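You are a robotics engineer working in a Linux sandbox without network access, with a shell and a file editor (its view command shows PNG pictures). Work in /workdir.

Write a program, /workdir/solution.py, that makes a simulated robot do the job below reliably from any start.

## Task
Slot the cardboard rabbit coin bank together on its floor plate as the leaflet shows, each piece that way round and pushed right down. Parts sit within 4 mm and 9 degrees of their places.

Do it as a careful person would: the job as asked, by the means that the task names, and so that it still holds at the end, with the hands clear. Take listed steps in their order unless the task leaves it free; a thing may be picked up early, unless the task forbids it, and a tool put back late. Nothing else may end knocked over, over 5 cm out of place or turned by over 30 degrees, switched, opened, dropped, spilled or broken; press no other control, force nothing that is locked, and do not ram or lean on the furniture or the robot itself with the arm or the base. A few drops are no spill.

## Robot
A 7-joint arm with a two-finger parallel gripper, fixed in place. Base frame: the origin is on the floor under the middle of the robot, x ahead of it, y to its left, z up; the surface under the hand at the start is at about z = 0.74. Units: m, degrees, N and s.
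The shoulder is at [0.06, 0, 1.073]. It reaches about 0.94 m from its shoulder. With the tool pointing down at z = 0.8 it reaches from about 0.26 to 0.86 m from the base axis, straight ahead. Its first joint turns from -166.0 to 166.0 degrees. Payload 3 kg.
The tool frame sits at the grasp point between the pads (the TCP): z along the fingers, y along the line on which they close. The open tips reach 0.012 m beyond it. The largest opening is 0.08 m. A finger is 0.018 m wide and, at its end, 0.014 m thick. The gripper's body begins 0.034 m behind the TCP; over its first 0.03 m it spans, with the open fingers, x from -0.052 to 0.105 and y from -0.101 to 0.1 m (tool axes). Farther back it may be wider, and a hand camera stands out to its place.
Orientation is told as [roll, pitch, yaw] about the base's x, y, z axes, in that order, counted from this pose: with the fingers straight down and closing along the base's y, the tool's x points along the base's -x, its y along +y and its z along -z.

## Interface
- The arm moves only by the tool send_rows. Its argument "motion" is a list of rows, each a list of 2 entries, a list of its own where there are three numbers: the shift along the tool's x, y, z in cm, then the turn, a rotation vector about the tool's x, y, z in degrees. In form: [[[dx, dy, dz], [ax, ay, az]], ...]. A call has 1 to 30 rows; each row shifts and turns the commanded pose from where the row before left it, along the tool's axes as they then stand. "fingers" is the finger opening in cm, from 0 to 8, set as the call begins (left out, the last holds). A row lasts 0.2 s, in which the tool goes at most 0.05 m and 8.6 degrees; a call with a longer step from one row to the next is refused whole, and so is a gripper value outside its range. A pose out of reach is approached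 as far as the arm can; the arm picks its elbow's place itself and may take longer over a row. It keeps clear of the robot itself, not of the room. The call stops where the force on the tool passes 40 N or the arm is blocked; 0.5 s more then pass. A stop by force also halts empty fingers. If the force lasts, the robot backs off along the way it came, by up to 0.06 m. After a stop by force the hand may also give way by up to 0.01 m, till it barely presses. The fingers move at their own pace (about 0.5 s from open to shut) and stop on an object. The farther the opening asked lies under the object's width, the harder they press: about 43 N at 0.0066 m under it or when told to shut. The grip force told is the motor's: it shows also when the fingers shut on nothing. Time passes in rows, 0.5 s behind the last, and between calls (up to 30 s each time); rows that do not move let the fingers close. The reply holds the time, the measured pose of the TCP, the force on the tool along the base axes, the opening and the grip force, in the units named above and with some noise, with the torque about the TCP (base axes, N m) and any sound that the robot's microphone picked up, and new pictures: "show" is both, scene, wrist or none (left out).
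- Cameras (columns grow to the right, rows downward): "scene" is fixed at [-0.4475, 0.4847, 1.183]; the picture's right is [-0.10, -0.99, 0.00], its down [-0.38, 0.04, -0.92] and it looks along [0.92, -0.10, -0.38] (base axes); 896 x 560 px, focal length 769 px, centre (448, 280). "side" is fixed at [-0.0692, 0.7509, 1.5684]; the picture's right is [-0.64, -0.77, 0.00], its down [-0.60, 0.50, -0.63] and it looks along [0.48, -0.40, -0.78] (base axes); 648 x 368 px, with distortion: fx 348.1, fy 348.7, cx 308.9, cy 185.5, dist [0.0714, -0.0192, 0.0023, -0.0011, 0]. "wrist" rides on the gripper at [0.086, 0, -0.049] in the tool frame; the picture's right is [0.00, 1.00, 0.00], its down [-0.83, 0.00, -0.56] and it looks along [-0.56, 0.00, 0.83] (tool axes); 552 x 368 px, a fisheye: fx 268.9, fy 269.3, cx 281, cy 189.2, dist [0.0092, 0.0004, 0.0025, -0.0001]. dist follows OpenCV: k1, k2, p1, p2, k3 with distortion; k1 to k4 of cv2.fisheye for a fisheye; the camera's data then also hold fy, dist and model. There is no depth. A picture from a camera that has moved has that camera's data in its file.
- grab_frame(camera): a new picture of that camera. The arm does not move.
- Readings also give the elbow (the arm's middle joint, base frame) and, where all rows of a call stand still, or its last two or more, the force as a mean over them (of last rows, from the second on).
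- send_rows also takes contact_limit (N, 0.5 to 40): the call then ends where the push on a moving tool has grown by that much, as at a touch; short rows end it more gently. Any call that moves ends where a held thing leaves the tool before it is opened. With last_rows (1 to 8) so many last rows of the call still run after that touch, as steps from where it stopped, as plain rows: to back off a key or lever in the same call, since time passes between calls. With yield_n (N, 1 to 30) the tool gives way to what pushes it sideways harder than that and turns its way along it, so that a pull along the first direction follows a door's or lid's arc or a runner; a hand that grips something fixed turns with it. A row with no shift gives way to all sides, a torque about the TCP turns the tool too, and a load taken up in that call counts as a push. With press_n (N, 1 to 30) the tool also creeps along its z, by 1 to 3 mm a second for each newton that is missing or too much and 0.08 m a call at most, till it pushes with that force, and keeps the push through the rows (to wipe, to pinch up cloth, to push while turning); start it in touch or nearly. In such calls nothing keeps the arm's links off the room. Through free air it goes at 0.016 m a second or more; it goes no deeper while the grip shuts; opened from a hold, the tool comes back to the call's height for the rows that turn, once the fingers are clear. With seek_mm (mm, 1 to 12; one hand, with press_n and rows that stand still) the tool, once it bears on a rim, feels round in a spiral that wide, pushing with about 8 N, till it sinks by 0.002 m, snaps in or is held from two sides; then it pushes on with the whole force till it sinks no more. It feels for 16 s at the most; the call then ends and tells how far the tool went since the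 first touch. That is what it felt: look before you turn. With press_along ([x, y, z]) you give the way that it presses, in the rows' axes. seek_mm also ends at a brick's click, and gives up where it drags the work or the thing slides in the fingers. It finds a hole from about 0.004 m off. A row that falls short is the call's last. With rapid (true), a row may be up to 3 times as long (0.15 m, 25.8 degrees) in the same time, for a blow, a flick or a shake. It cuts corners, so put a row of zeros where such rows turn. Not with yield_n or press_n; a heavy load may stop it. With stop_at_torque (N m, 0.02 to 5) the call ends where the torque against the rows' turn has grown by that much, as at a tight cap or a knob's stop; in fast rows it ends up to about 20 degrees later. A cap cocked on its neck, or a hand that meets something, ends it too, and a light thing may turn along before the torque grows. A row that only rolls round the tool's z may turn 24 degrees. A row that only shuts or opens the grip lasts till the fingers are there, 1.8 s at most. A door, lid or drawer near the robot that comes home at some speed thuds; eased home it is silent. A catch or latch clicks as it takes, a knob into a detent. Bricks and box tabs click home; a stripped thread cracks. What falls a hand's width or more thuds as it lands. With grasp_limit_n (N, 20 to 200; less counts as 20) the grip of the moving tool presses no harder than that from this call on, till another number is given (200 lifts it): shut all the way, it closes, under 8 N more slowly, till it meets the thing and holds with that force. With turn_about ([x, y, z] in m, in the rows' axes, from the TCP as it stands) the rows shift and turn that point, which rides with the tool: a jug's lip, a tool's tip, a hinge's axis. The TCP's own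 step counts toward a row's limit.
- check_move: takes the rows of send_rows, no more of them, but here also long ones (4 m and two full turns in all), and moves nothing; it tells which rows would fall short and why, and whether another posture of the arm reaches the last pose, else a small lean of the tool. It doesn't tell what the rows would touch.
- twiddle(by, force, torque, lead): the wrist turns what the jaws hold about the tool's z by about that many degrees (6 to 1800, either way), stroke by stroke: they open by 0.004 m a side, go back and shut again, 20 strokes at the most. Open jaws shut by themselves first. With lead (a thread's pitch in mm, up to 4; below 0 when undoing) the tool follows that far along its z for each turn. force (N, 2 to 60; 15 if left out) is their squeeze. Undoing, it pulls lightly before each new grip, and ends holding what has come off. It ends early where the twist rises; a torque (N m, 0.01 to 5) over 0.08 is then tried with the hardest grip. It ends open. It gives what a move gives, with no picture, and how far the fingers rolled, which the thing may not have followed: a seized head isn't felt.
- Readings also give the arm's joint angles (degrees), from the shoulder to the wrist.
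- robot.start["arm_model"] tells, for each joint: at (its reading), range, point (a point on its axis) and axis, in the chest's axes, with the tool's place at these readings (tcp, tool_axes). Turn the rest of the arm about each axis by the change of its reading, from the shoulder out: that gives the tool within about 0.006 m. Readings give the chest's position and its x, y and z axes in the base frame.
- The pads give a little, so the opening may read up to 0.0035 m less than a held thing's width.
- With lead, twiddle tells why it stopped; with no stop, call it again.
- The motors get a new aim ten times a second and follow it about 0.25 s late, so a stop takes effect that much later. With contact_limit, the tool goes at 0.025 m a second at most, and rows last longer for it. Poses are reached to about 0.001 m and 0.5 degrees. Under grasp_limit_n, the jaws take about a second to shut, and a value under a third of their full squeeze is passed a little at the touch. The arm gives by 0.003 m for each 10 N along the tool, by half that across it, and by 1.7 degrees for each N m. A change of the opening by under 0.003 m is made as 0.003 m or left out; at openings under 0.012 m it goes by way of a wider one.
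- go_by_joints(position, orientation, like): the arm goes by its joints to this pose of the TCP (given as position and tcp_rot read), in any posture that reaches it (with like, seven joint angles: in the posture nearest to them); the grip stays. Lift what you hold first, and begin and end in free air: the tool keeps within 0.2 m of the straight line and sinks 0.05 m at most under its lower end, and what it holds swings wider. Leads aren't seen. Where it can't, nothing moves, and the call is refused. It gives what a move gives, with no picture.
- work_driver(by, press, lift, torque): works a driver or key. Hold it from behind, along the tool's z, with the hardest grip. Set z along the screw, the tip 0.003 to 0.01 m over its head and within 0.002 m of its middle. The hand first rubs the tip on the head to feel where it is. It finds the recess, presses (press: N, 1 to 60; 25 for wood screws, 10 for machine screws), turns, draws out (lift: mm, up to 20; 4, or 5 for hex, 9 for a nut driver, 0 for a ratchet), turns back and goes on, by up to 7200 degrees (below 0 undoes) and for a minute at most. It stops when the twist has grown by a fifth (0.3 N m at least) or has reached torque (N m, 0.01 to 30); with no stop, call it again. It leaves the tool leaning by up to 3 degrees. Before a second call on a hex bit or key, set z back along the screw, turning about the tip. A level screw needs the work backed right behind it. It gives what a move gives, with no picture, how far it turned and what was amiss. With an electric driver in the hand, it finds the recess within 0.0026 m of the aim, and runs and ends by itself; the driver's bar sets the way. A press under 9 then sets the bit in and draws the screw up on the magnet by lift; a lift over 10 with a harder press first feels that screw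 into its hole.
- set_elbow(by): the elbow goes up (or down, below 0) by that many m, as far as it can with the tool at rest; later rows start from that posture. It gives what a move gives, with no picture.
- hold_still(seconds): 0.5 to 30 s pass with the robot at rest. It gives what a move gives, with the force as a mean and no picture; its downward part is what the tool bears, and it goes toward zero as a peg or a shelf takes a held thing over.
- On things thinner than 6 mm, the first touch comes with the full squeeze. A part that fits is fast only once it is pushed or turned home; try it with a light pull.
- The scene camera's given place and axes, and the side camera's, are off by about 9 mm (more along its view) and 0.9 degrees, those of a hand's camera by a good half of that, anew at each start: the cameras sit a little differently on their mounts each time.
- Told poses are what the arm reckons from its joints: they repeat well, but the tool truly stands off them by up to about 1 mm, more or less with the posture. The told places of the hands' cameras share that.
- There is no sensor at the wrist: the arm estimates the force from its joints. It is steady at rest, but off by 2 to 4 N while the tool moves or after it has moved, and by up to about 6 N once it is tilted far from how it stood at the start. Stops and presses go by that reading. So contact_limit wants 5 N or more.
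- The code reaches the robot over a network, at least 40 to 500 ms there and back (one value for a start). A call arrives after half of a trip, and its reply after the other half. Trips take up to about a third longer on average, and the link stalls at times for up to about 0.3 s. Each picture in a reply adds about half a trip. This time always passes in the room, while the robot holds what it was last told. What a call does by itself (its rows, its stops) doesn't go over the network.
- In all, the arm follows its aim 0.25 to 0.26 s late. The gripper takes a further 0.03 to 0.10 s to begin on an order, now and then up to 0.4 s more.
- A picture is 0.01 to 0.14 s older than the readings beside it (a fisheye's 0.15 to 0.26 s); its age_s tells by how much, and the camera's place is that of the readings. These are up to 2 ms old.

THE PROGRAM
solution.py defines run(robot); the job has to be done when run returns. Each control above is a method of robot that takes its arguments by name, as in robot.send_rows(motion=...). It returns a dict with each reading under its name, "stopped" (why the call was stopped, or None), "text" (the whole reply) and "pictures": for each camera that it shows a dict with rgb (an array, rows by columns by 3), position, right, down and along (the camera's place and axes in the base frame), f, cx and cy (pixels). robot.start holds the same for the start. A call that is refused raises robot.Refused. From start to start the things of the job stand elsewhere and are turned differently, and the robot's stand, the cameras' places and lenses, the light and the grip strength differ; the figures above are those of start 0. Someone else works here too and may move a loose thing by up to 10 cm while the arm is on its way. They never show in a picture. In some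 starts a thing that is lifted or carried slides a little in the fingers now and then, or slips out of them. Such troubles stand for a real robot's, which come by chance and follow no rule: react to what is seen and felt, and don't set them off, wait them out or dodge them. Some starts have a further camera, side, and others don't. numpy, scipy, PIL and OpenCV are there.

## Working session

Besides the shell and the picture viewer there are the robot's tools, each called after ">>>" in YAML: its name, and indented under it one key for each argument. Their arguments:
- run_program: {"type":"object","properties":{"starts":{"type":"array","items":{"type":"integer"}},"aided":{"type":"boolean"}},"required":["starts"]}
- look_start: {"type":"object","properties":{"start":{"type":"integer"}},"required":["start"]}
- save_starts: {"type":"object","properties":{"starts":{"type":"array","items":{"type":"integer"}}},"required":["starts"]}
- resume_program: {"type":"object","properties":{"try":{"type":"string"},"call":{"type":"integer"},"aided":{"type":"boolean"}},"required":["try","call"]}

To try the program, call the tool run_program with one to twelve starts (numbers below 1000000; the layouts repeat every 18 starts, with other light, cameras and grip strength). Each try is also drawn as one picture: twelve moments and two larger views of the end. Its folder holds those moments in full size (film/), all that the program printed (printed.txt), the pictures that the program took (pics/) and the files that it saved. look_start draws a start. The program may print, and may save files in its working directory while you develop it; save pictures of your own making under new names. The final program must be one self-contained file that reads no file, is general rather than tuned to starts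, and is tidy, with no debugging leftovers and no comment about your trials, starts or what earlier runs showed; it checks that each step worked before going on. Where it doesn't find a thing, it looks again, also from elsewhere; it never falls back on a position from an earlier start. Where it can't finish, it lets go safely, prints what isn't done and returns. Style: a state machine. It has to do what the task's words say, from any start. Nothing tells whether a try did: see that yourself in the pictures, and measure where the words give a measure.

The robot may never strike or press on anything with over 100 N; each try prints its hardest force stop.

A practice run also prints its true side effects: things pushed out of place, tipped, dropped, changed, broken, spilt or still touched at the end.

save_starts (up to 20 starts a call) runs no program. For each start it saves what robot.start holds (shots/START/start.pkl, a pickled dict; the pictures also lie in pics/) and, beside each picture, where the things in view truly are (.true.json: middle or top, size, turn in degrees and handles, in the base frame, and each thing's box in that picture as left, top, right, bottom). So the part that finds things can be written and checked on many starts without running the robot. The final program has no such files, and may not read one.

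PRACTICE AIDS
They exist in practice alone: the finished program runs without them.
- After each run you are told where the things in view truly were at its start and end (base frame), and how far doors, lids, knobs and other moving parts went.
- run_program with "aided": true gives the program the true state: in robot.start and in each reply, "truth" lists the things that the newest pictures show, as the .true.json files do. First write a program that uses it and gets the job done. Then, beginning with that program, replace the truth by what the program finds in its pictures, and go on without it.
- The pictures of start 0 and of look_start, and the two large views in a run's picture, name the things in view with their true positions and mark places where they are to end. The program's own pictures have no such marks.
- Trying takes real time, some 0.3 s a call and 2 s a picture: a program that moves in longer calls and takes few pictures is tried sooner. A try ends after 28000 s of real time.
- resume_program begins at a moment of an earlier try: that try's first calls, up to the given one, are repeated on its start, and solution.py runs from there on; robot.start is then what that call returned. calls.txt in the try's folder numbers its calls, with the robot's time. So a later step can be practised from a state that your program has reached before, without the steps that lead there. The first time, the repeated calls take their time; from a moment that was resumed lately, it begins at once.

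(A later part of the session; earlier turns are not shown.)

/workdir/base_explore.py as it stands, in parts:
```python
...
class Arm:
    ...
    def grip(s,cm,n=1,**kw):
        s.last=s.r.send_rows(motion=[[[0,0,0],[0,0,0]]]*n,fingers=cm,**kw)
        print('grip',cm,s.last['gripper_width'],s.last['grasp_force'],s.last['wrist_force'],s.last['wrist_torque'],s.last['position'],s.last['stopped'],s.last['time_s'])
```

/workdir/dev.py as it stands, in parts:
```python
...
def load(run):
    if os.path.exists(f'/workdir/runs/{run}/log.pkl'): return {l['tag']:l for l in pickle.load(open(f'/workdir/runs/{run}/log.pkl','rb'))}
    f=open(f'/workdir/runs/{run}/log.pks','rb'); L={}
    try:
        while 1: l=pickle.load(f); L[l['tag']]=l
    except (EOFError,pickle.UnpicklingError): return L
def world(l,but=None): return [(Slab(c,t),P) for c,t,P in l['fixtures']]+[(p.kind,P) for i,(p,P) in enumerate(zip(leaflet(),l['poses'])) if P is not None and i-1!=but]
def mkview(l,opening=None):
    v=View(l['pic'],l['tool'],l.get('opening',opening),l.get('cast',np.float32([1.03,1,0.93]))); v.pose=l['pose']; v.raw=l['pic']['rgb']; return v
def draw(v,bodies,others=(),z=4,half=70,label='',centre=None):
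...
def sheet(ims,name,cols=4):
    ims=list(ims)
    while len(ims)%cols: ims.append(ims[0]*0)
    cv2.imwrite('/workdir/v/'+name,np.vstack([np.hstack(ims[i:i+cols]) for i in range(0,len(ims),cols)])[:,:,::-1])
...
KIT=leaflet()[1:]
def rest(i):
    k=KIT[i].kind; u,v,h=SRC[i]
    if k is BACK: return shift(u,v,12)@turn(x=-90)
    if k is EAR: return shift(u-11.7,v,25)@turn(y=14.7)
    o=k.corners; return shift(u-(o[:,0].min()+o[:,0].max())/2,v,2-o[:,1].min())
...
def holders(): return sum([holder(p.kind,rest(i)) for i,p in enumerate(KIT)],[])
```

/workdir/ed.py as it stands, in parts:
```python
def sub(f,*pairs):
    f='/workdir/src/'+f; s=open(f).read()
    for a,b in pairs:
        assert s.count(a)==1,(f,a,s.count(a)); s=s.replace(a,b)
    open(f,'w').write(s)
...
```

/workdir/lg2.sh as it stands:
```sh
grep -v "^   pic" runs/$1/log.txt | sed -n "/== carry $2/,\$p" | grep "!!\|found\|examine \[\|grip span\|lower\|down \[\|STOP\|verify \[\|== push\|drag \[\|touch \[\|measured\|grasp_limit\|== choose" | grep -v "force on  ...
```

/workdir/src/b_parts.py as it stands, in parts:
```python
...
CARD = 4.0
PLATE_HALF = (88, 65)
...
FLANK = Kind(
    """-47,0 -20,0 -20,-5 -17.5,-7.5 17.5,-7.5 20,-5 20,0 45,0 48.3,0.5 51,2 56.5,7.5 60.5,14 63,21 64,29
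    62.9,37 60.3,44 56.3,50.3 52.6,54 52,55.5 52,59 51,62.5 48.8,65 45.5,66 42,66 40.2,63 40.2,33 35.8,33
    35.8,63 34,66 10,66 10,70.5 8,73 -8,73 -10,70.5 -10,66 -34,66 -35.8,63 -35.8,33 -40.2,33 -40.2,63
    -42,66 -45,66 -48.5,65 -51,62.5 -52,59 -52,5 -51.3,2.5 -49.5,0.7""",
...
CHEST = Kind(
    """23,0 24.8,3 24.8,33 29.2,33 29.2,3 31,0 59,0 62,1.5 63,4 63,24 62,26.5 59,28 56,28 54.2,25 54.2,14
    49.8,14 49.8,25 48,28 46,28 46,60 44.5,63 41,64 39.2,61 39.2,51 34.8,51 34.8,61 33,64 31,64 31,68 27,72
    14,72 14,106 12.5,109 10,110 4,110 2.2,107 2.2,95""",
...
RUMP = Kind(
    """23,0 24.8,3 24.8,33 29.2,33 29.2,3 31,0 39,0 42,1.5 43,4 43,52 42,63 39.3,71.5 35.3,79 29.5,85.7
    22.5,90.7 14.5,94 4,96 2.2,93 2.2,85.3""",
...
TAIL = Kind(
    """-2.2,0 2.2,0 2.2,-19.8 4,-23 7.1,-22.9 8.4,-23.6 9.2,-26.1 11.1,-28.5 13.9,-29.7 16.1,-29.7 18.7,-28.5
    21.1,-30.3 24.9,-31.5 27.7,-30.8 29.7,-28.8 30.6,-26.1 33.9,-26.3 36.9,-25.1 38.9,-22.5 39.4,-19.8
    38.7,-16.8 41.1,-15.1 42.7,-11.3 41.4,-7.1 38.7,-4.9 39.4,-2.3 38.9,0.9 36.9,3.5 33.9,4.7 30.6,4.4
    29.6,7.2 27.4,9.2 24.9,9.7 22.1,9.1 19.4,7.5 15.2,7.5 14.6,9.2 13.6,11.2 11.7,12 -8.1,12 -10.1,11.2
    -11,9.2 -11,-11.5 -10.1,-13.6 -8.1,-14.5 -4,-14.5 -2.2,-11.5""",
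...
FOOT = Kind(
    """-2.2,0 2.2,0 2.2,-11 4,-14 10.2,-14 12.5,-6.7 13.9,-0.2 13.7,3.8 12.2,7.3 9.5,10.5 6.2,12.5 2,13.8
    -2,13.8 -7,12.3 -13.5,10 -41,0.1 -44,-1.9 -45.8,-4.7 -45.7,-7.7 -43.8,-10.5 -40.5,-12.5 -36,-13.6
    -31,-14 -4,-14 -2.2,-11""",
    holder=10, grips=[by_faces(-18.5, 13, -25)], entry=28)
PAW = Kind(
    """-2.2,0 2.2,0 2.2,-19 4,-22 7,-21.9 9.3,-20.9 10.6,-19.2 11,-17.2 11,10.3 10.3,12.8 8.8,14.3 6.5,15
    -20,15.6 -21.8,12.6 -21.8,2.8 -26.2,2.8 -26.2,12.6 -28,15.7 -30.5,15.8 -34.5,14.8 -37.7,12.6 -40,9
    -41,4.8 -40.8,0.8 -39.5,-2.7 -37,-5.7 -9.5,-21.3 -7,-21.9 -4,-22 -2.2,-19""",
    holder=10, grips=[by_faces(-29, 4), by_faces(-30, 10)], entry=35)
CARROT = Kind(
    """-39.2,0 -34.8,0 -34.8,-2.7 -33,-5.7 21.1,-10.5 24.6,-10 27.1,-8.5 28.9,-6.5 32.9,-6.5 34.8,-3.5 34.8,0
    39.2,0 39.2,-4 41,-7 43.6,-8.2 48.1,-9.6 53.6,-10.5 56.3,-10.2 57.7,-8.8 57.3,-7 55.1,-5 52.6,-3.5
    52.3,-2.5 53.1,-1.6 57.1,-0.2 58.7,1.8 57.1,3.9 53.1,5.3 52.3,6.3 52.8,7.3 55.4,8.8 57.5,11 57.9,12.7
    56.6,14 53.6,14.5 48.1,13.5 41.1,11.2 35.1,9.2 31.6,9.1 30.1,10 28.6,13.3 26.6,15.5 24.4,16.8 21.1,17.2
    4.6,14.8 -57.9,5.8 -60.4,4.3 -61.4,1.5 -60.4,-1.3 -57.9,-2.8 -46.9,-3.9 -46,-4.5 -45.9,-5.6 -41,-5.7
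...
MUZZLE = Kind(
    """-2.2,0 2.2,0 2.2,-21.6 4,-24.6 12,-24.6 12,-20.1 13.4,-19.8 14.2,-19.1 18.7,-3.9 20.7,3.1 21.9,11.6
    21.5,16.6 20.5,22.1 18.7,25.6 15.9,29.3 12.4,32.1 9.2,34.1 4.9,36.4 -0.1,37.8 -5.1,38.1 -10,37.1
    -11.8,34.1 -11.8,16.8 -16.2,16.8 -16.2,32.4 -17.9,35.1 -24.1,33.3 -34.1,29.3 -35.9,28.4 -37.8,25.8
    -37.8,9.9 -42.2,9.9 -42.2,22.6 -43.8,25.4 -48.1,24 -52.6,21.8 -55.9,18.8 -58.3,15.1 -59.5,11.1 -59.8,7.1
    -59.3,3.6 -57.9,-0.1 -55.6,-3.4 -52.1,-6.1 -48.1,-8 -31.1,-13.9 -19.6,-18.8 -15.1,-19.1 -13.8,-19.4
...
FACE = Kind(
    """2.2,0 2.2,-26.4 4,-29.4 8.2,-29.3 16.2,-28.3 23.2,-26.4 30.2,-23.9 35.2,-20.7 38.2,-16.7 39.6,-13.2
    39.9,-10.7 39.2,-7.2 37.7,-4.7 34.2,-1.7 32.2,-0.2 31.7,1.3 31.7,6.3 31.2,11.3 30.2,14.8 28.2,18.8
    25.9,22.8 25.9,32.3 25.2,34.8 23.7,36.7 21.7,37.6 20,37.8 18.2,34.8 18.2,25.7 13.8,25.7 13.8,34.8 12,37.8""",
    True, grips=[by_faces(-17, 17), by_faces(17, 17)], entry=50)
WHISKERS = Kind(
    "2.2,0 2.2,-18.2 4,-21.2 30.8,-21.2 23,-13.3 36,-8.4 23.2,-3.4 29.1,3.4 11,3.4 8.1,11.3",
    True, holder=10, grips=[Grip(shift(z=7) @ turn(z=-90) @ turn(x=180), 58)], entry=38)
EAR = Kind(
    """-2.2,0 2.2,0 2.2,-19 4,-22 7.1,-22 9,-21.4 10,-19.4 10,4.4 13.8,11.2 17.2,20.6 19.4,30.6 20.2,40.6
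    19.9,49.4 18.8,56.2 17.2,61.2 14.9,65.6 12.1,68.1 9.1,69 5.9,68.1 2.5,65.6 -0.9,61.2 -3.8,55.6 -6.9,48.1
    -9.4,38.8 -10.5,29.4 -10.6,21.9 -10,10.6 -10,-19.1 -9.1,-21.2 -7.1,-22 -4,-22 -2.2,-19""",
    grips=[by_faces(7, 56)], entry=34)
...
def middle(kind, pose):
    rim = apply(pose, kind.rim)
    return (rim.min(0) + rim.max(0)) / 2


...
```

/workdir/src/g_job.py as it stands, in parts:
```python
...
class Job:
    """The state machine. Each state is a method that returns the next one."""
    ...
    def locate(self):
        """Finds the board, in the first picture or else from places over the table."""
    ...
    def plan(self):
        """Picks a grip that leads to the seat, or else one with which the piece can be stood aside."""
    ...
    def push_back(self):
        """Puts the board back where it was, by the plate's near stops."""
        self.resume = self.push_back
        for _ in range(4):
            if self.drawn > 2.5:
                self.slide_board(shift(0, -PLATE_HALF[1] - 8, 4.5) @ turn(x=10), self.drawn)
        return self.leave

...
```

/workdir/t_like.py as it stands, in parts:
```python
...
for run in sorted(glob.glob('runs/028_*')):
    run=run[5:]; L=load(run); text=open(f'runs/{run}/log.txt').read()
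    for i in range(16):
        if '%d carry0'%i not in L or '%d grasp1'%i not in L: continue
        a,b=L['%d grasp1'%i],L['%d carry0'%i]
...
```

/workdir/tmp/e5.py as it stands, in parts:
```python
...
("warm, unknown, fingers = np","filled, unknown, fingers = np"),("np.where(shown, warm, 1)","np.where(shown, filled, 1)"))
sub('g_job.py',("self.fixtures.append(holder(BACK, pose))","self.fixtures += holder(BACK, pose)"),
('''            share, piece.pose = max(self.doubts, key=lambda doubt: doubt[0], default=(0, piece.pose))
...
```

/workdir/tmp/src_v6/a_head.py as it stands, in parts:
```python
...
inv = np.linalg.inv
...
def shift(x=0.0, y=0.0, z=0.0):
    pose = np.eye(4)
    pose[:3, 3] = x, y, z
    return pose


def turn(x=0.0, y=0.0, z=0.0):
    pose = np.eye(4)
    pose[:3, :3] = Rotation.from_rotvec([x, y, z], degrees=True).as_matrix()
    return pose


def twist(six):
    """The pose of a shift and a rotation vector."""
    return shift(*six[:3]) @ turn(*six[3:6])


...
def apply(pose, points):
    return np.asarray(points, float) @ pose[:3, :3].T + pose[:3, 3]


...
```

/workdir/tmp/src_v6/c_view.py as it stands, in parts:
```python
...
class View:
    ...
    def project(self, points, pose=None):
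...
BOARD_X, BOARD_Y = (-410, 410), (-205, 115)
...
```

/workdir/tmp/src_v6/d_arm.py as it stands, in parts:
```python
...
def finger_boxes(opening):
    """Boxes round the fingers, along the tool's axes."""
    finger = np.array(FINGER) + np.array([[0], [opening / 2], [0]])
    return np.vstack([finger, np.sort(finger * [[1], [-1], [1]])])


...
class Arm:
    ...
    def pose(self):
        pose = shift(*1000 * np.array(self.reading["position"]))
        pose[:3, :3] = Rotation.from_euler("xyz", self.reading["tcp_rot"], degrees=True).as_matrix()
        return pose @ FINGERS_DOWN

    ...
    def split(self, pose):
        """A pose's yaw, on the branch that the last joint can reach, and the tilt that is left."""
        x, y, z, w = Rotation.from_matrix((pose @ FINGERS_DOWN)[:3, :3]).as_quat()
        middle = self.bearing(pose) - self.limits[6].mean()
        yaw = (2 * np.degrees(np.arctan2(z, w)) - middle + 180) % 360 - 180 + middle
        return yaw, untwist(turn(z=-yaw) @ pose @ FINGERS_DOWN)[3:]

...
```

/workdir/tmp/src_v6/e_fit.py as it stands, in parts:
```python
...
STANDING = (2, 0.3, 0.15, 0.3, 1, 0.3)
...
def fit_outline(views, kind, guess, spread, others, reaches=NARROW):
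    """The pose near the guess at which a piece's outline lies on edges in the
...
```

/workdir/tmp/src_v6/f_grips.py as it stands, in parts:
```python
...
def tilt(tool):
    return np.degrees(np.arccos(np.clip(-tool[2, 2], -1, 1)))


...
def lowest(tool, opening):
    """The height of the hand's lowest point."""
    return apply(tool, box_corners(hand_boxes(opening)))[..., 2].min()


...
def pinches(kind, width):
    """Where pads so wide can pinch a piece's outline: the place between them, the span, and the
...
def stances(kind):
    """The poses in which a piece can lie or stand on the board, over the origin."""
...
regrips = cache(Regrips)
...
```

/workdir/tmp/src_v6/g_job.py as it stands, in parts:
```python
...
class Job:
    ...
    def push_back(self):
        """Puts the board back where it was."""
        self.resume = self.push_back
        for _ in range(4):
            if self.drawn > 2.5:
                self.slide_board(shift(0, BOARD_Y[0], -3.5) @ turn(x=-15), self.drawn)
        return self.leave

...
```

>>> run_program:
  starts: [418]
  aided: true

```text
start 418: the program ran to its end; ended at 305 s after 100 calls; force stops 2, the hardest at 40 N; side effects: none; picture: runs/035_start418/film.png
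truly, at the start (base frame, m): rabbit flank middle [0.447, 0.703, 0.789], turned -45.0 degrees; rabbit flank middle [0.344, 0.805, 0.789], turned -45.0 degrees; rabbit chest middle [0.705, 0.445, 0.804], turned -45.0 degrees; rabbit rump middle [0.804, 0.346, 0.797], turned -45.0 degrees; hind foot middle [0.291, 0.519, 0.763], turned -45.0 degrees; hind foot middle [0.221, 0.59, 0.763], turned -45.0 degrees; rabbit tail middle [0.348, 0.575, 0.771], turned -45.0 degrees; front paw middle [0.518, 0.293, 0.768], turned -45.0 degrees; front paw middle [0.581, 0.229, 0.768], turned -45.0 degrees; rabbit carrot middle [0.256, 0.667, 0.763], turned -45.0 degrees; rabbit muzzle middle [0.394, 0.643, 0.788], turned -45.0 degrees; rabbit face middle [0.305, 0.731, 0.783], turned -45.0 degrees; whisker piece middle [0.666, 0.257, 0.765], turned -45.0 degrees; rabbit ear middle [0.648, 0.388, 0.793], turned -45.0 degrees; rabbit ear middle [0.708, 0.328, 0.793], turned -45.0 degrees; slotted rabbit back middle [0.578, 0.346, 0.759], turned -45.0 degrees
truly, at the end (base frame, m): rabbit flank middle [0.413, 0.668, 0.789], turned -44.0 degrees; rabbit flank middle [0.309, 0.769, 0.789], turned -44.0 degrees; rabbit chest middle [0.676, 0.415, 0.804], turned -44.0 degrees; rabbit rump middle [0.776, 0.317, 0.797], turned -44.0 degrees; hind foot middle [0.261, 0.482, 0.763], turned -44.0 degrees; hind foot middle [0.189, 0.552, 0.763], turned -44.0 degrees; rabbit tail middle [0.316, 0.539, 0.771], turned -44.0 degrees; front paw middle [0.491, 0.26, 0.768], turned -44.0 degrees; front paw middle [0.556, 0.197, 0.768], turned -44.0 degrees; rabbit carrot middle [0.223, 0.63, 0.763], turned -44.0 degrees; rabbit muzzle middle [0.361, 0.607, 0.788], turned -45.0 degrees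; rabbit face middle [0.271, 0.695, 0.783], turned -44.0 degrees; whisker piece middle [0.64, 0.227, 0.765], turned -44.0 degrees; rabbit ear middle [0.619, 0.357, 0.793], turned -44.0 degrees; rabbit ear middle [0.681, 0.298, 0.793], turned -44.0 degrees; slotted rabbit back middle [0.551, 0.318, 0.759], turned -45.0 degrees
42.4 -> 0.5 ['F [-7.8, -7.2, 1.3] ']
42.4 -> -0.0 ['F [-1.1, -1.4, 0.4] STOP', 'F [-4.5, -4.9, 1.2] ']
43.1 -> -0.3 ['F [-6.1, -5.5, -0.1] ']
42.4 -> 0.5 ['F [-6.0, -6.0, 0.6] ']
41.4 -> 0.3 ['F [-0.9, -1.1, -0.3] STOP', 'F [-5.9, -5.6, 0.7] ']
39.5 -> 0.7 ['F [-5.5, -6.0, 0.0] ']
39.8 -> -0.4 ['F [-4.8, -5.2, -0.3] ']
39.2 -> 1.2 ['F [-5.4, -5.3, 0.4] ']
drawn 38.2 probes 0 t 305.3
```

```bash
cd /workdir; cat > tmp/e1.py <<'EOF'
from ed import *
sub('g_job.py',
('''shift(0, -PLATE_HALF[1] - 8, 4.5) @ turn(x=10), self.drawn)''','''shift(0, BOARD_Y[0], -3) @ turn(x=5), self.drawn)'''),
('''"""Puts the board back where it was, by the plate's near stops."""''','''"""Puts the board back where it was."""'''),
)
EOF
PYTHONPATH=. python tmp/e1.py; f() { grep -v "^   pic" runs/031_start$1/log.txt | sed -n "/$2/,\$p" | head -$3 | sed 's/; the commanded.*//; s/(the readings[^)]*)//; s/ j \[[^]]*\]//' | cut -c1-${4:-260}; }; f 423 "== grasp near foot" 36 170; echo; f 421 "== inspect whiskers" 22 150; echo; f 416 "== inspect far paw" 24 150
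```

```text
== grasp near foot
   grip span 4.0 tool [-262.8 -160.5   29.     0.   -24.9   -0.1] aside None
   call 17 {'show': 'wrist', 'fingers': 1.55} t 401.3 F [1.1, 1.0, -0.7] w 0.0156 0.0  
   call 4 {'contact_limit': 10} t 402.9 F [1.9, 1.4, 0.4] w 0.0156 0.2  
   call 1 {'fingers': 0, 'grasp_limit_n': 200} t 403.9 F [2.6, 3.3, 0.5] w 0.0033 23.1  
   call 3 {'show': 'wrist'} t 405.2 F [2.6, 3.6, 0.7] w 0.0033 22.8  
== carry near foot
   call 20 {'show': 'wrist'} t 408.3 F [1.0, 0.6, 0.1] w 0.0 18.2 STOP stopped in row 12: the held thing left the tool
== recover near foot
   call 1 {'fingers': 1.5} t 409.5 F [0.9, 0.7, -0.1] w 0.015 0.0  
   call 5 {} t 411.2 F [1.0, -0.4, 1.2] w 0.015 0.1  
   call 17 {'show': 'wrist'} t 415.3 F [0.9, 2.1, 0.1] w 0.015 0.0  
== miss near foot
== search near foot
   call 15 {'show': 'wrist', 'fingers': 8} t 419.8 F [0.3, 1.3, 0.8] w 0.0801 0.0  
   call 11 {'show': 'wrist', 'fingers': 8} t 422.9 F [-0.2, 1.8, -0.1] w 0.0801 0.0  
   call 11 {'show': 'wrist', 'fingers': 8} t 425.9 F [0.2, 0.8, 0.2] w 0.0801 0.1  
   call 11 {'show': 'wrist', 'fingers': 8} t 428.9 F [-0.1, 0.9, -0.1] w 0.0801 0.1  
   call 11 {'show': 'wrist', 'fingers': 8} t 431.9 F [0.8, 0.2, 0.8] w 0.0801 0.0  
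   call 11 {'show': 'wrist', 'fingers': 8} t 434.9 F [-0.2, 0.8, 0.0] w 0.0801 0.0  
   found 1.79 share 0.84 [-169.2 -112.6   14.9] n [  0. 100.   2.]
   found 1.65 share 0.75 [-169.  -112.7   15.3] n [  -0. -100.   -3.]
   found 1.08 share 0.46 [-167.9 -112.4   11.8] n [  1. 100.  -1.]
   found 1.07 share 0.48 [-167.7 -112.5    8.8] n [  -1. -100.   -3.]
== examine near foot
   call 30 {} t 453.8 F [0.7, 1.2, 0.3] w 0.0801 0.1  
   call 4 {'show': 'wrist'} t 455.3 F [0.2, 0.6, 0.1] w 0.0801 0.0  
   call 30 {} t 462.2 F [0.2, 0.9, 0.2] w 0.0801 0.0  
   call 2 {'show': 'wrist'} t 463.3 F [0.2, 1.0, 0.4] w 0.0801 0.0  
   call 30 {} t 470.1 F [0.0, 1.1, 0.6] w 0.0801 0.2  
   call 6 {'show': 'wrist'} t 472.0 F [-0.2, 0.2, 0.2] w 0.0801 0.1  
   examine [ 0.  -0.2 -1.   0.7  1.6 -0.3] 0.87
== plan near foot
== grasp near foot
   grip span 4.0 tool [-171.8 -113.2   27.4    1.9  -25.2   -0.9] aside None
   call 24 {'show': 'wrist', 'fingers': 1.55} t 477.8 F [0.9, 0.7, -0.5] w 0.0159 0.0  

== inspect whiskers
   call 18 {'show': 'wrist', 'fingers': 6.95} t 640.0 F [-0.1, 0.6, -1.8] w 0.0696 0.0  
   inspect [-0.8 -0.7 -0.2  0.   0.1  0. ] 0.33
== recover whiskers
   call 5 {} t 641.9 F [-0.5, 0.8, -1.4] w 0.0696 0.0  
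   call 11 {'show': 'wrist'} t 645.0 F [-0.6, 0.9, -0.2] w 0.0696 0.0  
== miss whiskers
== search whiskers
   call 20 {'show': 'wrist', 'fingers': 8} t 650.7 F [-0.7, 1.9, -2.4] w 0.0799 0.0  
   call 11 {'show': 'wrist', 'fingers': 8} t 653.9 F [-1.7, -0.3, -2.4] w 0.0799 0.1  
   call 11 {'show': 'wrist', 'fingers': 8} t 657.0 F [1.1, 1.6, -1.1] w 0.0799 0.0  
   call 12 {'show': 'wrist', 'fingers': 8} t 660.5 F [-0.4, 1.1, -1.6] w 0.0799 0.3  
   call 11 {'show': 'wrist', 'fingers': 8} t 663.6 F [-0.3, 2.5, -2.3] w 0.0799 0.0  
   found 0.53 share 0.52 [290.2 -79.1  18.1] n [   4. -100.   -8.]
   found 0.52 share 0.51 [290.1 -80.9  18.5] n [  -0. -100.    3.]
   found 0.47 share 0.46 [290.  -79.5  18.1] n [ -3. 100.   6.]
   found 0.44 share 0.43 [288.1 -81.   18.5] n [  0. 100.  -5.]
== examine whiskers
   call 20 {'show': 'wrist'} t 675.9 F [-1.0, 1.1, -2.7] w 0.0799 0.1  
   call 23 {'show': 'wrist'} t 681.5 F [-1.4, 0.2, -1.1] w 0.0799 0.0  
   call 19 {'show': 'wrist'} t 686.3 F [-0.8, 1.1, -2.3] w 0.0799 0.2  
   examine [ 0.4 -0.1 -1.8 -2.5  5.  -1.8] 0.6

== inspect far paw
   call 12 {'show': 'wrist', 'fingers': 1.55} t 421.2 F [0.3, 0.8, 1.1] w 0.0156 0.1  
   inspect [ 0.2 -0.  -0.   0.   0.1 -0. ] 0.83
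== plan far paw
== grasp far paw
   grip span 4.0 tool [ 146.2 -159.9   27.6    0.    -0.5   -0.1] aside None
   call 17 {'show': 'wrist', 'fingers': 1.55} t 425.8 F [0.2, -1.8, -0.1] w 0.0156 0.0  
   call 7 {'contact_limit': 10} t 428.1 F [1.2, -1.7, 0.7] w 0.0156 0.0  
   call 1 {'fingers': 0, 'grasp_limit_n': 200} t 429.5 F [0.0, 0.3, 0.5] w 0.0 19.9  
== recover far paw
   call 1 {'fingers': 1.5} t 430.6 F [0.5, -0.2, 0.8] w 0.015 0.0  
   call 5 {} t 432.6 F [0.5, -2.1, 0.6] w 0.015 0.1  
   call 17 {'show': 'wrist'} t 436.7 F [1.7, -0.1, 0.1] w 0.015 0.2  
== miss far paw
== search far paw
   call 20 {'show': 'wrist', 'fingers': 8} t 442.3 F [-0.6, 0.4, 1.8] w 0.0801 0.2  
   call 11 {'show': 'wrist', 'fingers': 8} t 445.4 F [1.2, 0.2, 0.1] w 0.0801 0.1  
   call 11 {'show': 'wrist', 'fingers': 8} t 448.5 F [0.6, 0.1, 0.6] w 0.0801 0.0  
   call 12 {'show': 'wrist', 'fingers': 8} t 451.8 F [0.5, 1.2, 0.4] w 0.0801 0.0  
   call 11 {'show': 'wrist', 'fingers': 8} t 454.8 F [0.0, 0.0, 0.4] w 0.0801 0.1  
   call 11 {'show': 'wrist', 'fingers': 8} t 457.9 F [0.5, -0.5, 1.8] w 0.0801 0.1  
   found 1.29 share 0.76 [ 164.5 -142.1   22.7] n [79. 60. 13.]
   found 0.86 share 0.48 [ 164.3 -144.2   21.3] n [-79. -60. -13.]
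   found 0.75 share 0.36 [ 163.  -142.7   22.9] n [-78. -61. -14.]
```

```bash
cd /workdir; cat dev.py; cat t_crop.py; grep "inspect \[" -B3 runs/0[23]*/log.txt | grep -A3 "inspect whiskers" | grep "inspect \[" | awk '{printf "%s ",$NF}'
```

```text
import pickle,glob,os
for f in sorted(glob.glob('/workdir/src/[a-r]_*.py')): exec(compile(open(f).read(),f,'exec'))
np.set_printoptions(precision=2,suppress=True,linewidth=200)
def load(run):
    if os.path.exists(f'/workdir/runs/{run}/log.pkl'): return {l['tag']:l for l in pickle.load(open(f'/workdir/runs/{run}/log.pkl','rb'))}
    f=open(f'/workdir/runs/{run}/log.pks','rb'); L={}
    try:
        while 1: l=pickle.load(f); L[l['tag']]=l
    except (EOFError,pickle.UnpicklingError): return L
def world(l,but=None): return [(Slab(c,t),P) for c,t,P in l['fixtures']]+[(p.kind,P) for i,(p,P) in enumerate(zip(leaflet(),l['poses'])) if P is not None and i-1!=but]
def mkview(l,opening=None):
    v=View(l['pic'],l['tool'],l.get('opening',opening),l.get('cast',np.float32([1.03,1,0.93]))); v.pose=l['pose']; v.raw=l['pic']['rgb']; return v
def draw(v,bodies,others=(),z=4,half=70,label='',centre=None):
    c=v.project(apply(bodies[0][1],bodies[0][0].rim.mean(0))) if centre is None else np.array(centre,float)
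    M=np.array([[z,0,z*(half-c[0])],[0,z,z*(half-c[1])]]); im=cv2.warpAffine(v.raw,M,(2*half*z,)*2,flags=cv2.INTER_CUBIC)
    im=(255*(im/255.)**0.7).astype(np.uint8)
    for kind,pose in bodies:
        p,px,t,n=silhouette(v,kind,pose,[o for o in others if o[1] is not pose])
        if not len(p): continue
        off,cl=find_edges(v,px,t,n,1.5)
        for q,o,k in zip(px,off,cl): cv2.circle(im,tuple(np.int32((q-c+half)*z*16)),20,(0,255,0) if k>CLEAR_EDGE and abs(o)<0.8 else (255,0,0),-1,cv2.LINE_AA,4)
    cv2.putText(im,label,(5,18),0,0.55,(255,255,0),1); return im
def sheet(ims,name,cols=4):
    ims=list(ims)
    while len(ims)%cols: ims.append(ims[0]*0)
    cv2.imwrite('/workdir/v/'+name,np.vstack([np.hstack(ims[i:i+cols]) for i in range(0,len(ims),cols)])[:,:,::-1])
SRC=[(-180,80,16),(-325,80,16),(185,80,16),(325,80,16),(165,-80,10),(-160,-80,16),(-160,-160,10),(-260,-160,10),(160,-160,10),(250,-160,10),(-290,-80,10),(-175,0,20),(-300,0,16),(290,-80,10),(185,0,16),(270,0,16)]
KIT=leaflet()[1:]
def rest(i):
    k=KIT[i].kind; u,v,h=SRC[i]
    if k is BACK: return shift(u,v,12)@turn(x=-90)
    if k is EAR: return shift(u-11.7,v,25)@turn(y=14.7)
    o=k.corners; return shift(u-(o[:,0].min()+o[:,0].max())/2,v,2-o[:,1].min())
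def rect(v,kind,pose,S=5,xr=(-70,70),zr=(-20,26),label='',dots=True):
    eye=apply(inv(pose),v.pose[:3,3]); y=np.sign(eye[1])*2
    xs=np.arange(*xr,1/S); zs=np.arange(zr[1],zr[0],-1/S)
    P=np.stack(np.broadcast_arrays(xs[None],y,zs[:,None]),-1)
    px=v.project(apply(pose,P)).astype(np.float32)
    im=cv2.remap(v.raw,px,None,cv2.INTER_CUBIC); im=(255*(im/255.)**0.7).astype(np.uint8)
    if dots:
        for x,_,z in kind.rim: cv2.circle(im,(int((x-xr[0])*S*16),int((zr[1]-z)*S*16)),16,(0,0,255),-1,cv2.LINE_AA,4)
    cv2.putText(im,label,(4,14),0,0.45,(255,255,0),1); return im

def holders(): return sum([holder(p.kind,rest(i)) for i,p in enumerate(KIT)],[])
from dev import *
import sys
ims=[]
for a in sys.argv[1:]:
    run,tags,xyz=a.split(':'); L=load(run)
    for t in tags.split(','):
        v=mkview(L[t]); ims.append(draw(v,[],z=2,half=80,label=run[-3:]+' '+t,centre=v.project(np.array(eval(xyz),float))))
sheet(ims,'crop.png',5)
0.53 0.61 0.56 0.55 0.55 0.51 0.66 0.53 0.56 0.67 0.51 0.61 0.56 0.46 0.51 0.42 0.49 0.56 0.55 0.56 0.61 0.52 0.53 0.6 0.52 0.45 0.51 0.57 0.51 0.65 0.33 0.52 0.61 
```

```bash
cd /workdir; cat > t_wh.py <<'EOF'
from dev import *
ims=[]
for run in ('031_start421','031_start420','031_start413','023_start409'):
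    L=load(run); l=L['13 inspect0']; v=mkview(l); W=world(l,13); P=l['poses'][14]
    P,sh=fit_outline([v],WHISKERS,P,STANDING,W)
    c=v.project(middle(WHISKERS,P))
    ims+=[draw(v,[(WHISKERS,P)],W,z=3,half=66,label='%s %.2f'%(run,sh),centre=c)]
    print(v.board_warmth, v.cast)
sheet(ims,'wh.png',2)
EOF
python t_wh.py
```

```text
-0.113850854 [1.01 1.   0.94]
-0.10703609 [1.04 1.   0.93]
-0.11382099 [1.01 1.   0.9 ]
-0.11014243 [0.99 1.   0.95]
```

View /workdir/v/wh.png

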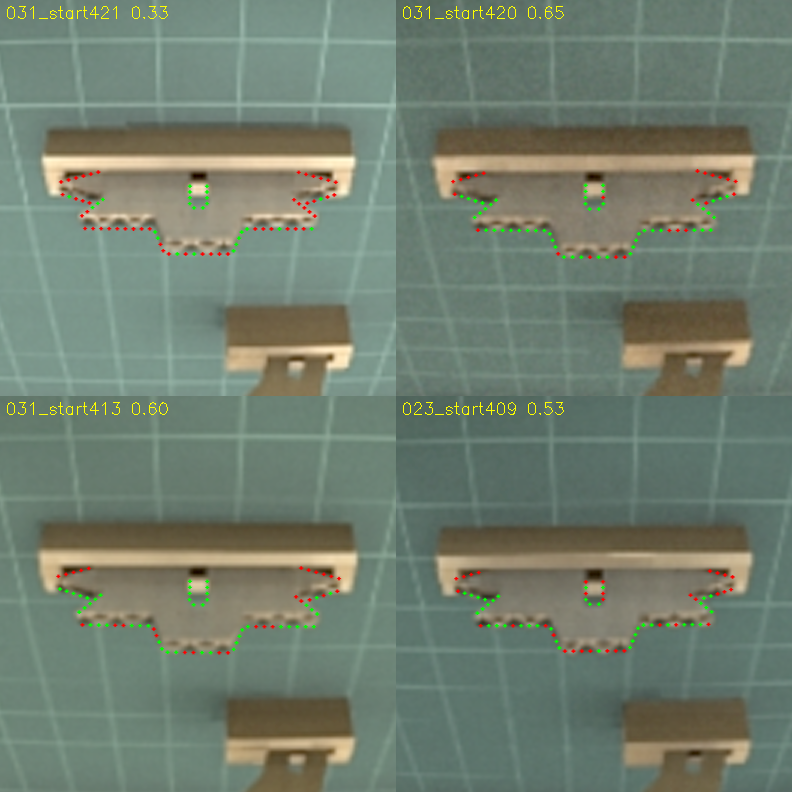

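```bash
cd /workdir; cat t_plan.py; export OMP_NUM_THREADS=1; time python t_plan.py 412 "[6,8,10,13,14]" 2 2>&1 | cut -c1-250
```

```text
from dev import *
import sys,time,types
r=types.SimpleNamespace(start=pickle.load(open('shots/%s/start.pkl'%sys.argv[1],'rb')))
j=Job(r); j.locate(); j.fixtures+=holders(); print(apply(inv(j.board),j.arm.points[1]))
name=lambda P:'flat' if abs(P[2,1])>.9 else '%d'%np.degrees(np.arctan2(P[2,0],P[2,2]))
rng=np.random.default_rng(int(sys.argv[1]))
for i in eval(sys.argv[2]):
    for n,p in enumerate(j.pieces[1:]): p.pose=p.seat if n<i else rest(n)
    p=j.piece=j.pieces[i+1]; k=p.kind
    starts=[shift(0,-140)@turn(z=rng.uniform(0,360))@s for s in list(stances(k))[:int(sys.argv[3])]]
    out=[]; t=time.time(); E0=regrips(p).effort.copy()
    for P in starts:
        p.pose=P; j.grasps=0; regrips(p).effort[:]=E0; steps=[]
        try:
            while len(steps)<5:
                j.plan()
                if j.aside is None: steps.append("ok%s%d"%("" if any(j.grip is g for g in k.grips) else "[%d]"%j.grip.span,tilt(p.pose@j.grip.pose))); break
                low=apply(j.aside,k.skin)[:,2].min(); steps.append('%s>%s%s'%('F' if j.grip.span==CARD else 'E%d'%j.grip.span,name(j.aside),'(+%d)'%low if low>2 else ''))
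                p.pose=shift(z=-low)@j.aside
        except Surprise: steps.append('NONE')
        out.append(name(P)+': '+' '.join(steps))
    print('%-10s'%p.name,round(time.time()-t),' | '.join(out),flush=True)
Traceback (most recent call last):
  File "/workdir/t_plan.py", line 3, in <module>
    r=types.SimpleNamespace(start=pickle.load(open('shots/%s/start.pkl'%sys.argv[1],'rb')))
                                              ~~~~^^^^^^^^^^^^^^^^^^^^^^^^^^^^^^^^^^^^^^^
FileNotFoundError: [Errno 2] No such file or directory: 'shots/412/start.pkl'
real	0m0.348s
user	0m0.292s
sys	0m0.033s
```

```bash
cd /workdir; ls shots | tr '\n' ' '; cat > t_plan.py <<'EOF'
from dev import *
import sys,time,types
r=types.SimpleNamespace(start=pickle.load(open('shots/%s/start.pkl'%sys.argv[1],'rb')))
j=Job(r); j.locate(); j.fixtures+=holders(); print(apply(inv(j.board),j.arm.points[1]))
name=lambda P:'flat' if abs(P[2,1])>.9 else '%d%s'%(np.degrees(np.arctan2(P[2,0],P[2,2])),'p' if abs(P[2,1])>.1 else '')
def slant(k,g):
    t=apply(inv(g.pose),k.skin); return np.degrees(np.arcsin(min(1,abs(g.pose[1,2]))))
rng=np.random.default_rng(int(sys.argv[1]))
for i in eval(sys.argv[2]):
    for n,p in enumerate(j.pieces[1:]): p.pose=p.seat if n<i else rest(n)
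    p=j.piece=j.pieces[i+1]; k=p.kind
    starts=[shift(0,-140)@turn(z=rng.uniform(0,360))@s for s in list(stances(k))[:int(sys.argv[3])] for _ in range(int(sys.argv[4]) if sys.argv[4:] else 1)]
    out=[]; t=time.time(); E0=regrips(p).effort.copy(); F0=regrips(p).flaws.copy()
    for P in starts:
        p.pose=P; j.grasps=0; regrips(p).effort[:]=E0; regrips(p).flaws[:]=F0; steps=[]
        try:
            while len(steps)<5:
                if j.plan()==j.drag: steps.append('DRAG'); break
                g='F' if j.grip.span==CARD else 'E%d/%d'%(j.grip.span,90-slant(k,j.grip))
                if j.aside is None: steps.append("ok%s t%d"%("" if any(j.grip is g for g in k.grips) else "[%s]"%g,tilt(p.pose@j.grip.pose))); break
                low=apply(j.aside,k.skin)[:,2].min(); steps.append('%s>%s%s'%(g,name(j.aside),'(+%d)'%low if low>2 else '')+('@%d,%d'%tuple(j.aside[:2,3]) if 'p' in name(j.aside) else ''))
                p.pose=shift(z=-low)@j.aside
        except Surprise: steps.append('NONE')
        out.append(name(P)+': '+' '.join(steps))
    print('%-10s'%p.name,round(time.time()-t),' | '.join(out),flush=True)
EOF
export OMP_NUM_THREADS=1; S=$(ls shots | head -1); time python t_plan.py $S "[6,8,10,13,14]" 2 2>&1 | cut -c1-250
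```

```text
0 1 10 11 12 13 14 15 16 17 2 209 3 300 301 302 303 304 305 306 307 308 309 310 311 312 313 314 315 316 317 318 319 320 321 322 323 324 325 326 327 328 329 330 331 332 333 334 335 336 337 338 339 340 341 342 343 344 345 346 347 348 349 350 351 352 353 354 355 356 357 358 4 5 6 7 8 9 [  45.59 -539.84  328.48]
far foot   11 flat: E26/0>flat E20/49>-74 F>0 ok t25 | flat: E26/0>flat E20/49>-74 F>0 ok t25
far paw    11 flat: E57/0>flat E23/49>-89 ok[F] t39 | flat: E57/0>flat ok[E51/50] t50
carrot     27 flat: E27/0>flat E24/50>-84 F>4 ok t17 | flat: E24/50>-84 F>4 ok t17
whiskers   14 flat: ok[E50/49] t49 | flat: ok[E65/25] t25
far ear    21 flat: E29/0>flat E28/50>-2 ok t2 | flat: E29/0>flat E28/50>-2 ok t2
real	1m24.350s
user	1m23.724s
sys	0m0.158s
```

```bash
cd /workdir; diff <(cat tmp/src_v6/[a-g]_*.py) <(cat src/[a-g]_*.py) | head -80
```

```text
145c145,146
<     from the seat along the board's axes. `drop` is how far short of the seat the hand has to stop."""
---
>     from the seat along the board's axes. Lower than `slotted` over the seat it is surely in its slot.
>     `drop` is how far short of the seat the hand has to stop."""
147c148
<     def __init__(self, outline, mirrored=False, holder=16, grips=(), entry=0.0, way=None, drop=0.0):
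---
>     def __init__(self, outline, mirrored=False, holder=16, grips=(), entry=0.0, way=None, slotted=7.5, drop=0.0):
151c152
<         self.entry, self.drop = entry, drop
---
>         self.entry, self.slotted, self.drop = entry, slotted, drop
161c162
<     grips=[by_faces(0, 48), by_faces(6, 47, 20), by_faces(20, 54, 40)], entry=7.5)
---
>     grips=[by_faces(0, 48), by_faces(6, 47, 20), by_faces(20, 54, 40)], entry=7.5, slotted=5.5)
166c167
<     True, grips=[by_faces(0, 85)], entry=66)
---
>     True, grips=[by_faces(0, 85)], entry=66, slotted=14)
170c171
<     True, grips=[by_faces(0, 81), by_faces(0, 81, -20), by_faces(-8, 80, -40)], entry=66)
---
>     True, grips=[by_faces(0, 81), by_faces(0, 81, -20), by_faces(-8, 80, -40)], entry=66, slotted=14)
175c176
<          (0, -1.5, 6, -7, 0, 0), (0, 0.8, 6, -7, 0, 0), (0, 0.8, 3, 0, 0, 0)])
---
>          (0, -1.5, 6, -7, 0, 0), (0, 0.8, 6, -7, 0, 0), (0, 0.8, 3, 0, 0, 0)], slotted=2.2)
200c201
<     holder=10, grips=[by_faces(22, 19, 22, 180), by_faces(22, 19, 22)], entry=20, drop=6.5)
---
>     holder=10, grips=[by_faces(22, 19, 22, 180), by_faces(22, 19, 22)], entry=20, slotted=11, drop=6.5)
961c962
<         if share > 0.25 and overlap(kind, pose, known) < 0.15 and supported(kind, pose, known):
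---
>         if share > 0.33 and overlap(kind, pose, known) < 0.15 and supported(kind, pose, known):
1153c1154
< PROBES = [(0, 0), (0, 0.7), (0, -0.7), (1.2, 0), (-1.2, 0), (0, 1.4), (0, -1.4)]
---
> PROBES = [(0, 0), (0, 0.7), (0, -0.7), (1.2, 0), (-1.2, 0), (0, 1.4), (0, -1.4), (0, 2.2), (0, -2.2)]
1375c1376
<         self.feel((shift(y=by + 2.5 * way) @ touch, CREEP))
---
>         self.feel((shift(y=by + 2.5 * way) @ touch, CREEP), contact_limit=22)
1501a1503
>         self.mind_elbow()
1608d1609
<         home = np.clip(kind.entry - 2, 2.2, 11)
1618c1619
<             if self.felt < home:
---
>             if self.felt < kind.slotted:
1785c1786
<                 self.slide_board(shift(0, BOARD_Y[0], -3.5) @ turn(x=-15), self.drawn)
---
>                 self.slide_board(shift(0, BOARD_Y[0], -3) @ turn(x=5), self.drawn)
```

```bash
cd /workdir; cat > t_sl.py <<'EOF'
from dev import *
for k,n in ((FOOT,'foot'),(PAW,'paw'),(EAR,'ear'),(CARROT,'carrot'),(WHISKERS,'wh'),(TAIL,'tail'),(FACE,'face'),(MUZZLE,'muz'),(FLANK,'flank'),(CHEST,'chest'),(RUMP,'rump')):
    R=sorted(pinches(k,5.5),key=lambda p:p[2]); out=[]
    for b,s,sl in R:
        if all(abs(s-o[0])>2.5 for o in out): out.append((s,sl))
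    print(n,' '.join('%.0f:%.0f'%o for o in sorted(out)))
EOF
python t_sl.py
```

```text
foot 13:30 16:14 19:11 21:11 26:1 30:5 33:23 36:30 57:9 60:0
paw 20:31 23:5 26:31 29:15 32:20 34:15 37:0 41:0 44:22 48:0 52:0 55:16 58:0
ear 8:28 17:31 20:0 23:17 26:12 30:1 33:21 36:31
carrot 10:8 14:1 16:9 20:1 22:9 25:0 28:0 30:23 33:32
wh 15:13 18:24 20:20 25:0 27:22 30:32 33:0 35:23 38:9 48:0 58:0 61:31 65:1 68:1 72:0
tail 22:26 27:0 31:0 34:0 37:0 41:0 45:4 47:22 51:3 54:0 57:0
face 42:0 52:0 57:31 60:19 63:0 67:4 69:0 72:8 75:0
muz 11:0 25:3 28:25 33:11 35:20 38:28 44:23 47:24 51:2 54:0 58:21 60:1 65:0 68:12 71:0 75:0
flank 20:0 40:0 53:30 57:25 63:14 66:0 69:14 74:0 76:14
chest 12:28 28:0 33:13 36:25 41:0 62:0 66:0 69:21 72:0 75:14
rump 14:25 73:28 77:23
```

```bash
cd /workdir; for d in runs/030_*; do echo "$d: $(head -1 $d/printed.txt | cut -c1-250)"; done; for a in "030_start401:foot" "030_start402:paw"; do :; done
```

```text
runs/030_start400: | chest 9/24 . aside aside | face 16/24 . GAVE UP
runs/030_start401: | chest 7/24 . | far foot 9/20 . | whiskers 12/25 . GAVE UP
runs/030_start402: | far foot 5/20 . not in the fin not in the fin aside not in the fin not in the fin not in the fin aside not in the fin not in the fin GAVE UP | far paw 12/19 . aside stop GAVE UP
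runs/030_start403: | far flank 10/20 . | near paw 13/20 . aside not in the fin aside not in the fin aside not in the fin not in the fin aside aside GAVE UP
runs/030_start404: | back 19/30 . not in the fin not in the fin aside | carrot 19/25 . | whiskers 5/25 . not in the fin
runs/030_start405: | far paw 8/19 . aside | near paw 7/20 . aside not in the fin aside not in the fin aside not in the fin aside not in the fin aside GAVE UP
runs/030_start410: | far flank 14/20 . | near foot 7/20 . aside not in the fin not in the fin not in the fin GAVE UP | whiskers 6/25 . GAVE UP
runs/030_start411: | near flank 14/21 . aside | carrot 15/25 . drag aside not in the fin aside aside | whiskers 12/26 . drag drag no finger gets GAVE UP
```

```bash
cd /workdir; sh lg2.sh 030_start405 "near paw" 14; sh lg2.sh 030_start402 "far foot" 10; sh lg2.sh 030_start404 "back" 8;  sh lg2.sh 030_start411 "carrot" 10
```

```text
 call 20 {'show': 'wrist'} t 628 F [-0.7, -2.1, -0] w 0 30 STOP . !! .
  1.47 0.74 [ 236 -181 9] n [ -3 -41 91] ex 0.65 G 57 tool [ 235 -179 20 -3 -1 88] aside [ -5 -127 7 52 90 90] w 0.0568 18 down
  1.87 0.95 [ -1 -137 2] n [ -0 1 100] ex 0.82 G 23 tool [ 17 -154 16 61 -20 131] aside [ 51 -176 11 23 87 -23] w 0 22 !! not in the fingers
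  1.85 0.93 [ 8 -116 2] n [ 0 1 100] ex 0.83 G 37 tool [ 3 -114 13 -0 -0 -113] aside [ -5 -127 2 52 90 90] w 0.0364 18 down
  1.88 0.95 [ -2 -136 2] n [ -0 1 100] ex 0.86 G 23 tool [ 15 -154 16 60 -20 131] aside [ 51 -176 11 23 87 -23] w 0 23 !! not in the fingers
  1.84 0.91 [ 5 -114 2] n [ 0 1 100] ex 0.81 G 40 tool [ 5 -110 13 -0 -0 -87] aside [ -55 -127 2 52 90 90] w 0.0388 18 down
  1.88 0.95 [ -51 -137 2] n [ -0 1 100] ex 0.83 G 23 tool [ -32 -154 16 61 -19 132] aside [ 51 -176 11 23 87 -23] w 0 13 !! not in the fingers
  1.85 0.91 [ -45 -116 2] n [ 0 1 100] ex 0.88 G 48 tool [ -55 -124 13 -0 -0 -148] aside [ -5 -127 2 52 90 90] w 0.0472 18 down
  1.86 0.94 [ -1 -135 2] n [ -0 1 100] ex 0.85 G 23 tool [ 17 -153 16 61 -20 132] aside [ 51 -176 11 23 87 -23] w 0 25 !! not in the fingers
  1.80 0.88 [ -4 -126 2] n [ 0 1 100] ex 0.84 G 46 tool [ -2 -114 13 -0 -0 -128 ] aside [ -5 -127 2 52 90 90] w 0.0452 18 down
  1.86 0.93 [ -2 -137 2] n [ -0 1 100] ex 0.81

 call 20 {'show': 'wrist'} t 358 F [0.7, 1.8, 0] w 0 23 STOP . !! .
  1.70 0.89 [-160 -141 10] n [ 5 -62 -78] ex 0.78 G 60 tool [-160 -131 17 -8 -13 -89] aside [ 10 -129 2 -87 -23 23] w 0 0 !! not in the fingers
  1.45 0.76 [-180 -188 8] n [ -3 35 -94] ex 0.74 G 20 tool [-171 -179 24 -40 -15 -112] aside [ 4 -140 14 19 73 -25] w 0 0 !! not in the fingers
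  1.03 0.33 [-180 -186 13] n [-61 45 65] ex 0.2
  1.31 0.89 [-185 -195 2] n [ 0 1 -100] ex 0.77 G 26 tool [-184 -197 13 0 -0 73] aside [ 10 -129 2 -87 -23 23] w 0.0245 17 down
  1.90 0.95 [ -0 -138 2] n [ -0 -0 -100] ex 0.85 G 17 tool [ -18 -154 15 18 -47 40] aside [ 4 -140 13 19 73 -25] w 0 12 !! not in the fingers
  1.89 0.94 [ 10 -131 2] n [ -0 -0 -100] ex 0.84 G 20 tool [ -1 -141 15 17 -47 37] aside [ 4 -140 14 19 73 -25] w 0 0 !! not in the fingers
  1.90 0.94 [ 36 -121 2] n [ -1 -0 -100] ex 0.88 G 56 tool [ 36 -126 13 -0 -0 -93] aside [ 10 -129 2 -87 -23 23] w 0 20 !! not in the fingers
  1.87 0.92 [ -45 -124 2] n [ -0 -0 -100] ex 0.88 G 30 tool [ -30 -123 13 -0 -0 -153] aside [ 10 -129 2 -87 -23 23] w 0.0293 17 down
  1.90 0.95 [ -0 -138 2] n [ -0 -0 -100] ex 0.86 G 17 tool [ -18 -154 15 18 -47 40] aside [ 4 -140 13 19 73 -25] w 0 17 !! not in the fingers

 call 30 {} t 272 F [-2.3, -1.1, 1] w 0 0 STOP . !! .
  1.01 0.75 [ 82 -21 10] n [ 0 -0 -100] ex 0.51 G 72 tool [102 -19 24 0 23 -2] aside [ 0 -138 2 -80 -46 46] w 0.0005 0 !! not in the fingers
  1.04 0.76 [ 83 -21 10] n [ 1 -0 -100] ex 0.5
  0.97 0.70 [ 83 -21 10] n [ 1 0 -100] ex 0.53 G 72 tool [103 -19 24 0 23 -3] aside [ -50 -138 2 -29 110 -110] w 0 0 !! not in the fingers
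  0.99 0.74 [ 81 -21 10] n [ 1 -0 -100] ex 0.53 G 58 tool [ 85 -51 23 20 -19 97] aside [ 0 -138 2 -69 -69 69] w 0.057 18 down
  1.97 0.99 [ 0 -137 2] n [ 0 -0 -100] ex 0.88 G 58 tool [ -0 -159 12 0 -0 -90] aside None w 0.057 18.9
 measured [-1 0 -0] 0.97 at [ 24 -0 137] L0
 verify [ 0 -0 0 -0 0 -0] 0.72

 call 25 {'show': 'wrist'} t 643 F [1.2, 2.0, 2] w 0 17 STOP . !! .
  1.21 0.65 [-139 -27 14] n [-79 36 -50] ex 0.67
 drag [ 54 -93 0 0 0 0 ] 25.0
 touch [-4 -0 10 -0 0 -0] 0.0
  1.25 0.55 [-130 -30 13] n [ -0 -21 -98] ex 0.44
  1.29 0.60 [-130 -30 13] n [ 0 -20 -98] ex 0.47
  0.58 0.30 [-118 -27 18 ] n [-74 67 -10] ex 0.26
  1.17 0.49 [-130 -30 13 ] n [ -2 -19 -98] ex 0.47
  0.52 0.28 [-128 -32 15] n [ 79 -55 29] ex 0.32
  -0.20 0.30 [-61 -2 61] n [-100 -0 -0] G 19 tool [-148 -48 26 14 -39 50] aside [ -1 -183 58 -44 76 48] w 0.0164 17 down
```

```bash
cd /workdir; cat > t_dp.py <<'EOF'
from dev import *
import sys
def pic(run,i,nth):
    L=load(run); k=KIT[i].kind; tags=[t for t in L if t.startswith('%d grasp'%i)]
    return L,tags
ims=[]
for run,i,span in (('030_start405',9,23),('030_start402',6,17),('031_start414',15,28)):
    L=load(run); k=KIT[i].kind
    lines=open(f'runs/{run}/log.txt').read().split('\n')
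    for n,l in enumerate(lines):
        if l.startswith('   grip span') and abs(float(l.split()[2])-span-.5)<.6:
            tag=next(x for x in lines[n:] if x.startswith('   pic')).split('pic ')[1]; r=L[tag]; P=r['poses'][i+1]
            six=np.array(l[l.index('[')+1:l.index(']')].split(),float); tool=twist(six)@turn(x=-180)
            im=np.full((400,400,3),255,np.uint8); c=tool[:2,3]
            f=lambda p:np.int32((np.array(p)[...,:2]-c)*(4,-4)+200)
            cv2.fillPoly(im,[f(apply(P,k.rim))],(200,170,120))
            for b in finger_boxes(float(l.split()[2]))[[0,3]]:
                g=np.array(list(product(*[np.arange(a,z+.1,.5) for a,z in b]))); g=apply(tool,g)
                for q in f(g[g[:,2]<4]): cv2.circle(im,tuple(q),1,(0,0,0),-1)
            cv2.arrowedLine(im,tuple(f(tool[:3,3]-30*tool[:3,2])),tuple(f(tool[:3,3])),(255,0,0),2)
            ims.append(im); print(run,tag,'lowest',lowest(tool,30), [x[:110] for x in lines[n+1:n+6] if 'call' in x][1:]); break
sheet(ims,'dp.png',3)
EOF
python t_dp.py
```

```text
030_start405 9 grasp4 lowest 1.5438904130255242 ["   call 13 {'show': 'wrist', 'fingers': np.float64(3.486402756635841)} t 775.1 F [1.4, 1.0, 0.0] w 0.0348 0.1 ", "   call 4 {'contact_limit': 10} t 776.8 F [1.1, 0.6, 1.3] w 0.0348 0.0 j [-2.8, 35.6, 35.0, 134.6, 91.7, 27.6,", "   call 1 {'fingers': 0, 'grasp_limit_n': 20} t 778.9 F [1.0, 0.5, 1.3] w 0.0 22.6 j [-2.8, 35.5, 35.0, 134.6,"]
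030_start402 6 grasp6 lowest 1.119854017326693 ["   call 4 {'contact_limit': 10} t 640.6 F [1.3, 3.1, -1.9] w 0.0287 0.1 j [45.1, 28.6, 9.6, 137.5, -112.3, 46.", "   call 1 {'fingers': 0, 'grasp_limit_n': 20} t 642.3 F [1.7, 3.1, -1.9] w 0.0 12.6 j [45.1, 28.5, 9.7, 137.5,"]
031_start414 15 grasp11 lowest 1.6278703780557038 ["   call 19 {'show': 'wrist', 'fingers': np.float64(3.9780335884604896)} t 1422.9 F [-0.5, 2.7, 1.2] w 0.0397 0", "   call 5 {'contact_limit': 10} t 1424.9 F [-0.2, 1.8, 1.3] w 0.0397 0.0 j [68.7, 26.2, -29.0, 149.1, 104.6, 5", "   call 1 {'fingers': 0, 'grasp_limit_n': 20} t 1426.5 F [-0.2, 1.6, 1.1] w 0.0273 19.7 j [68.7, 26.2, -29.0, "]
```

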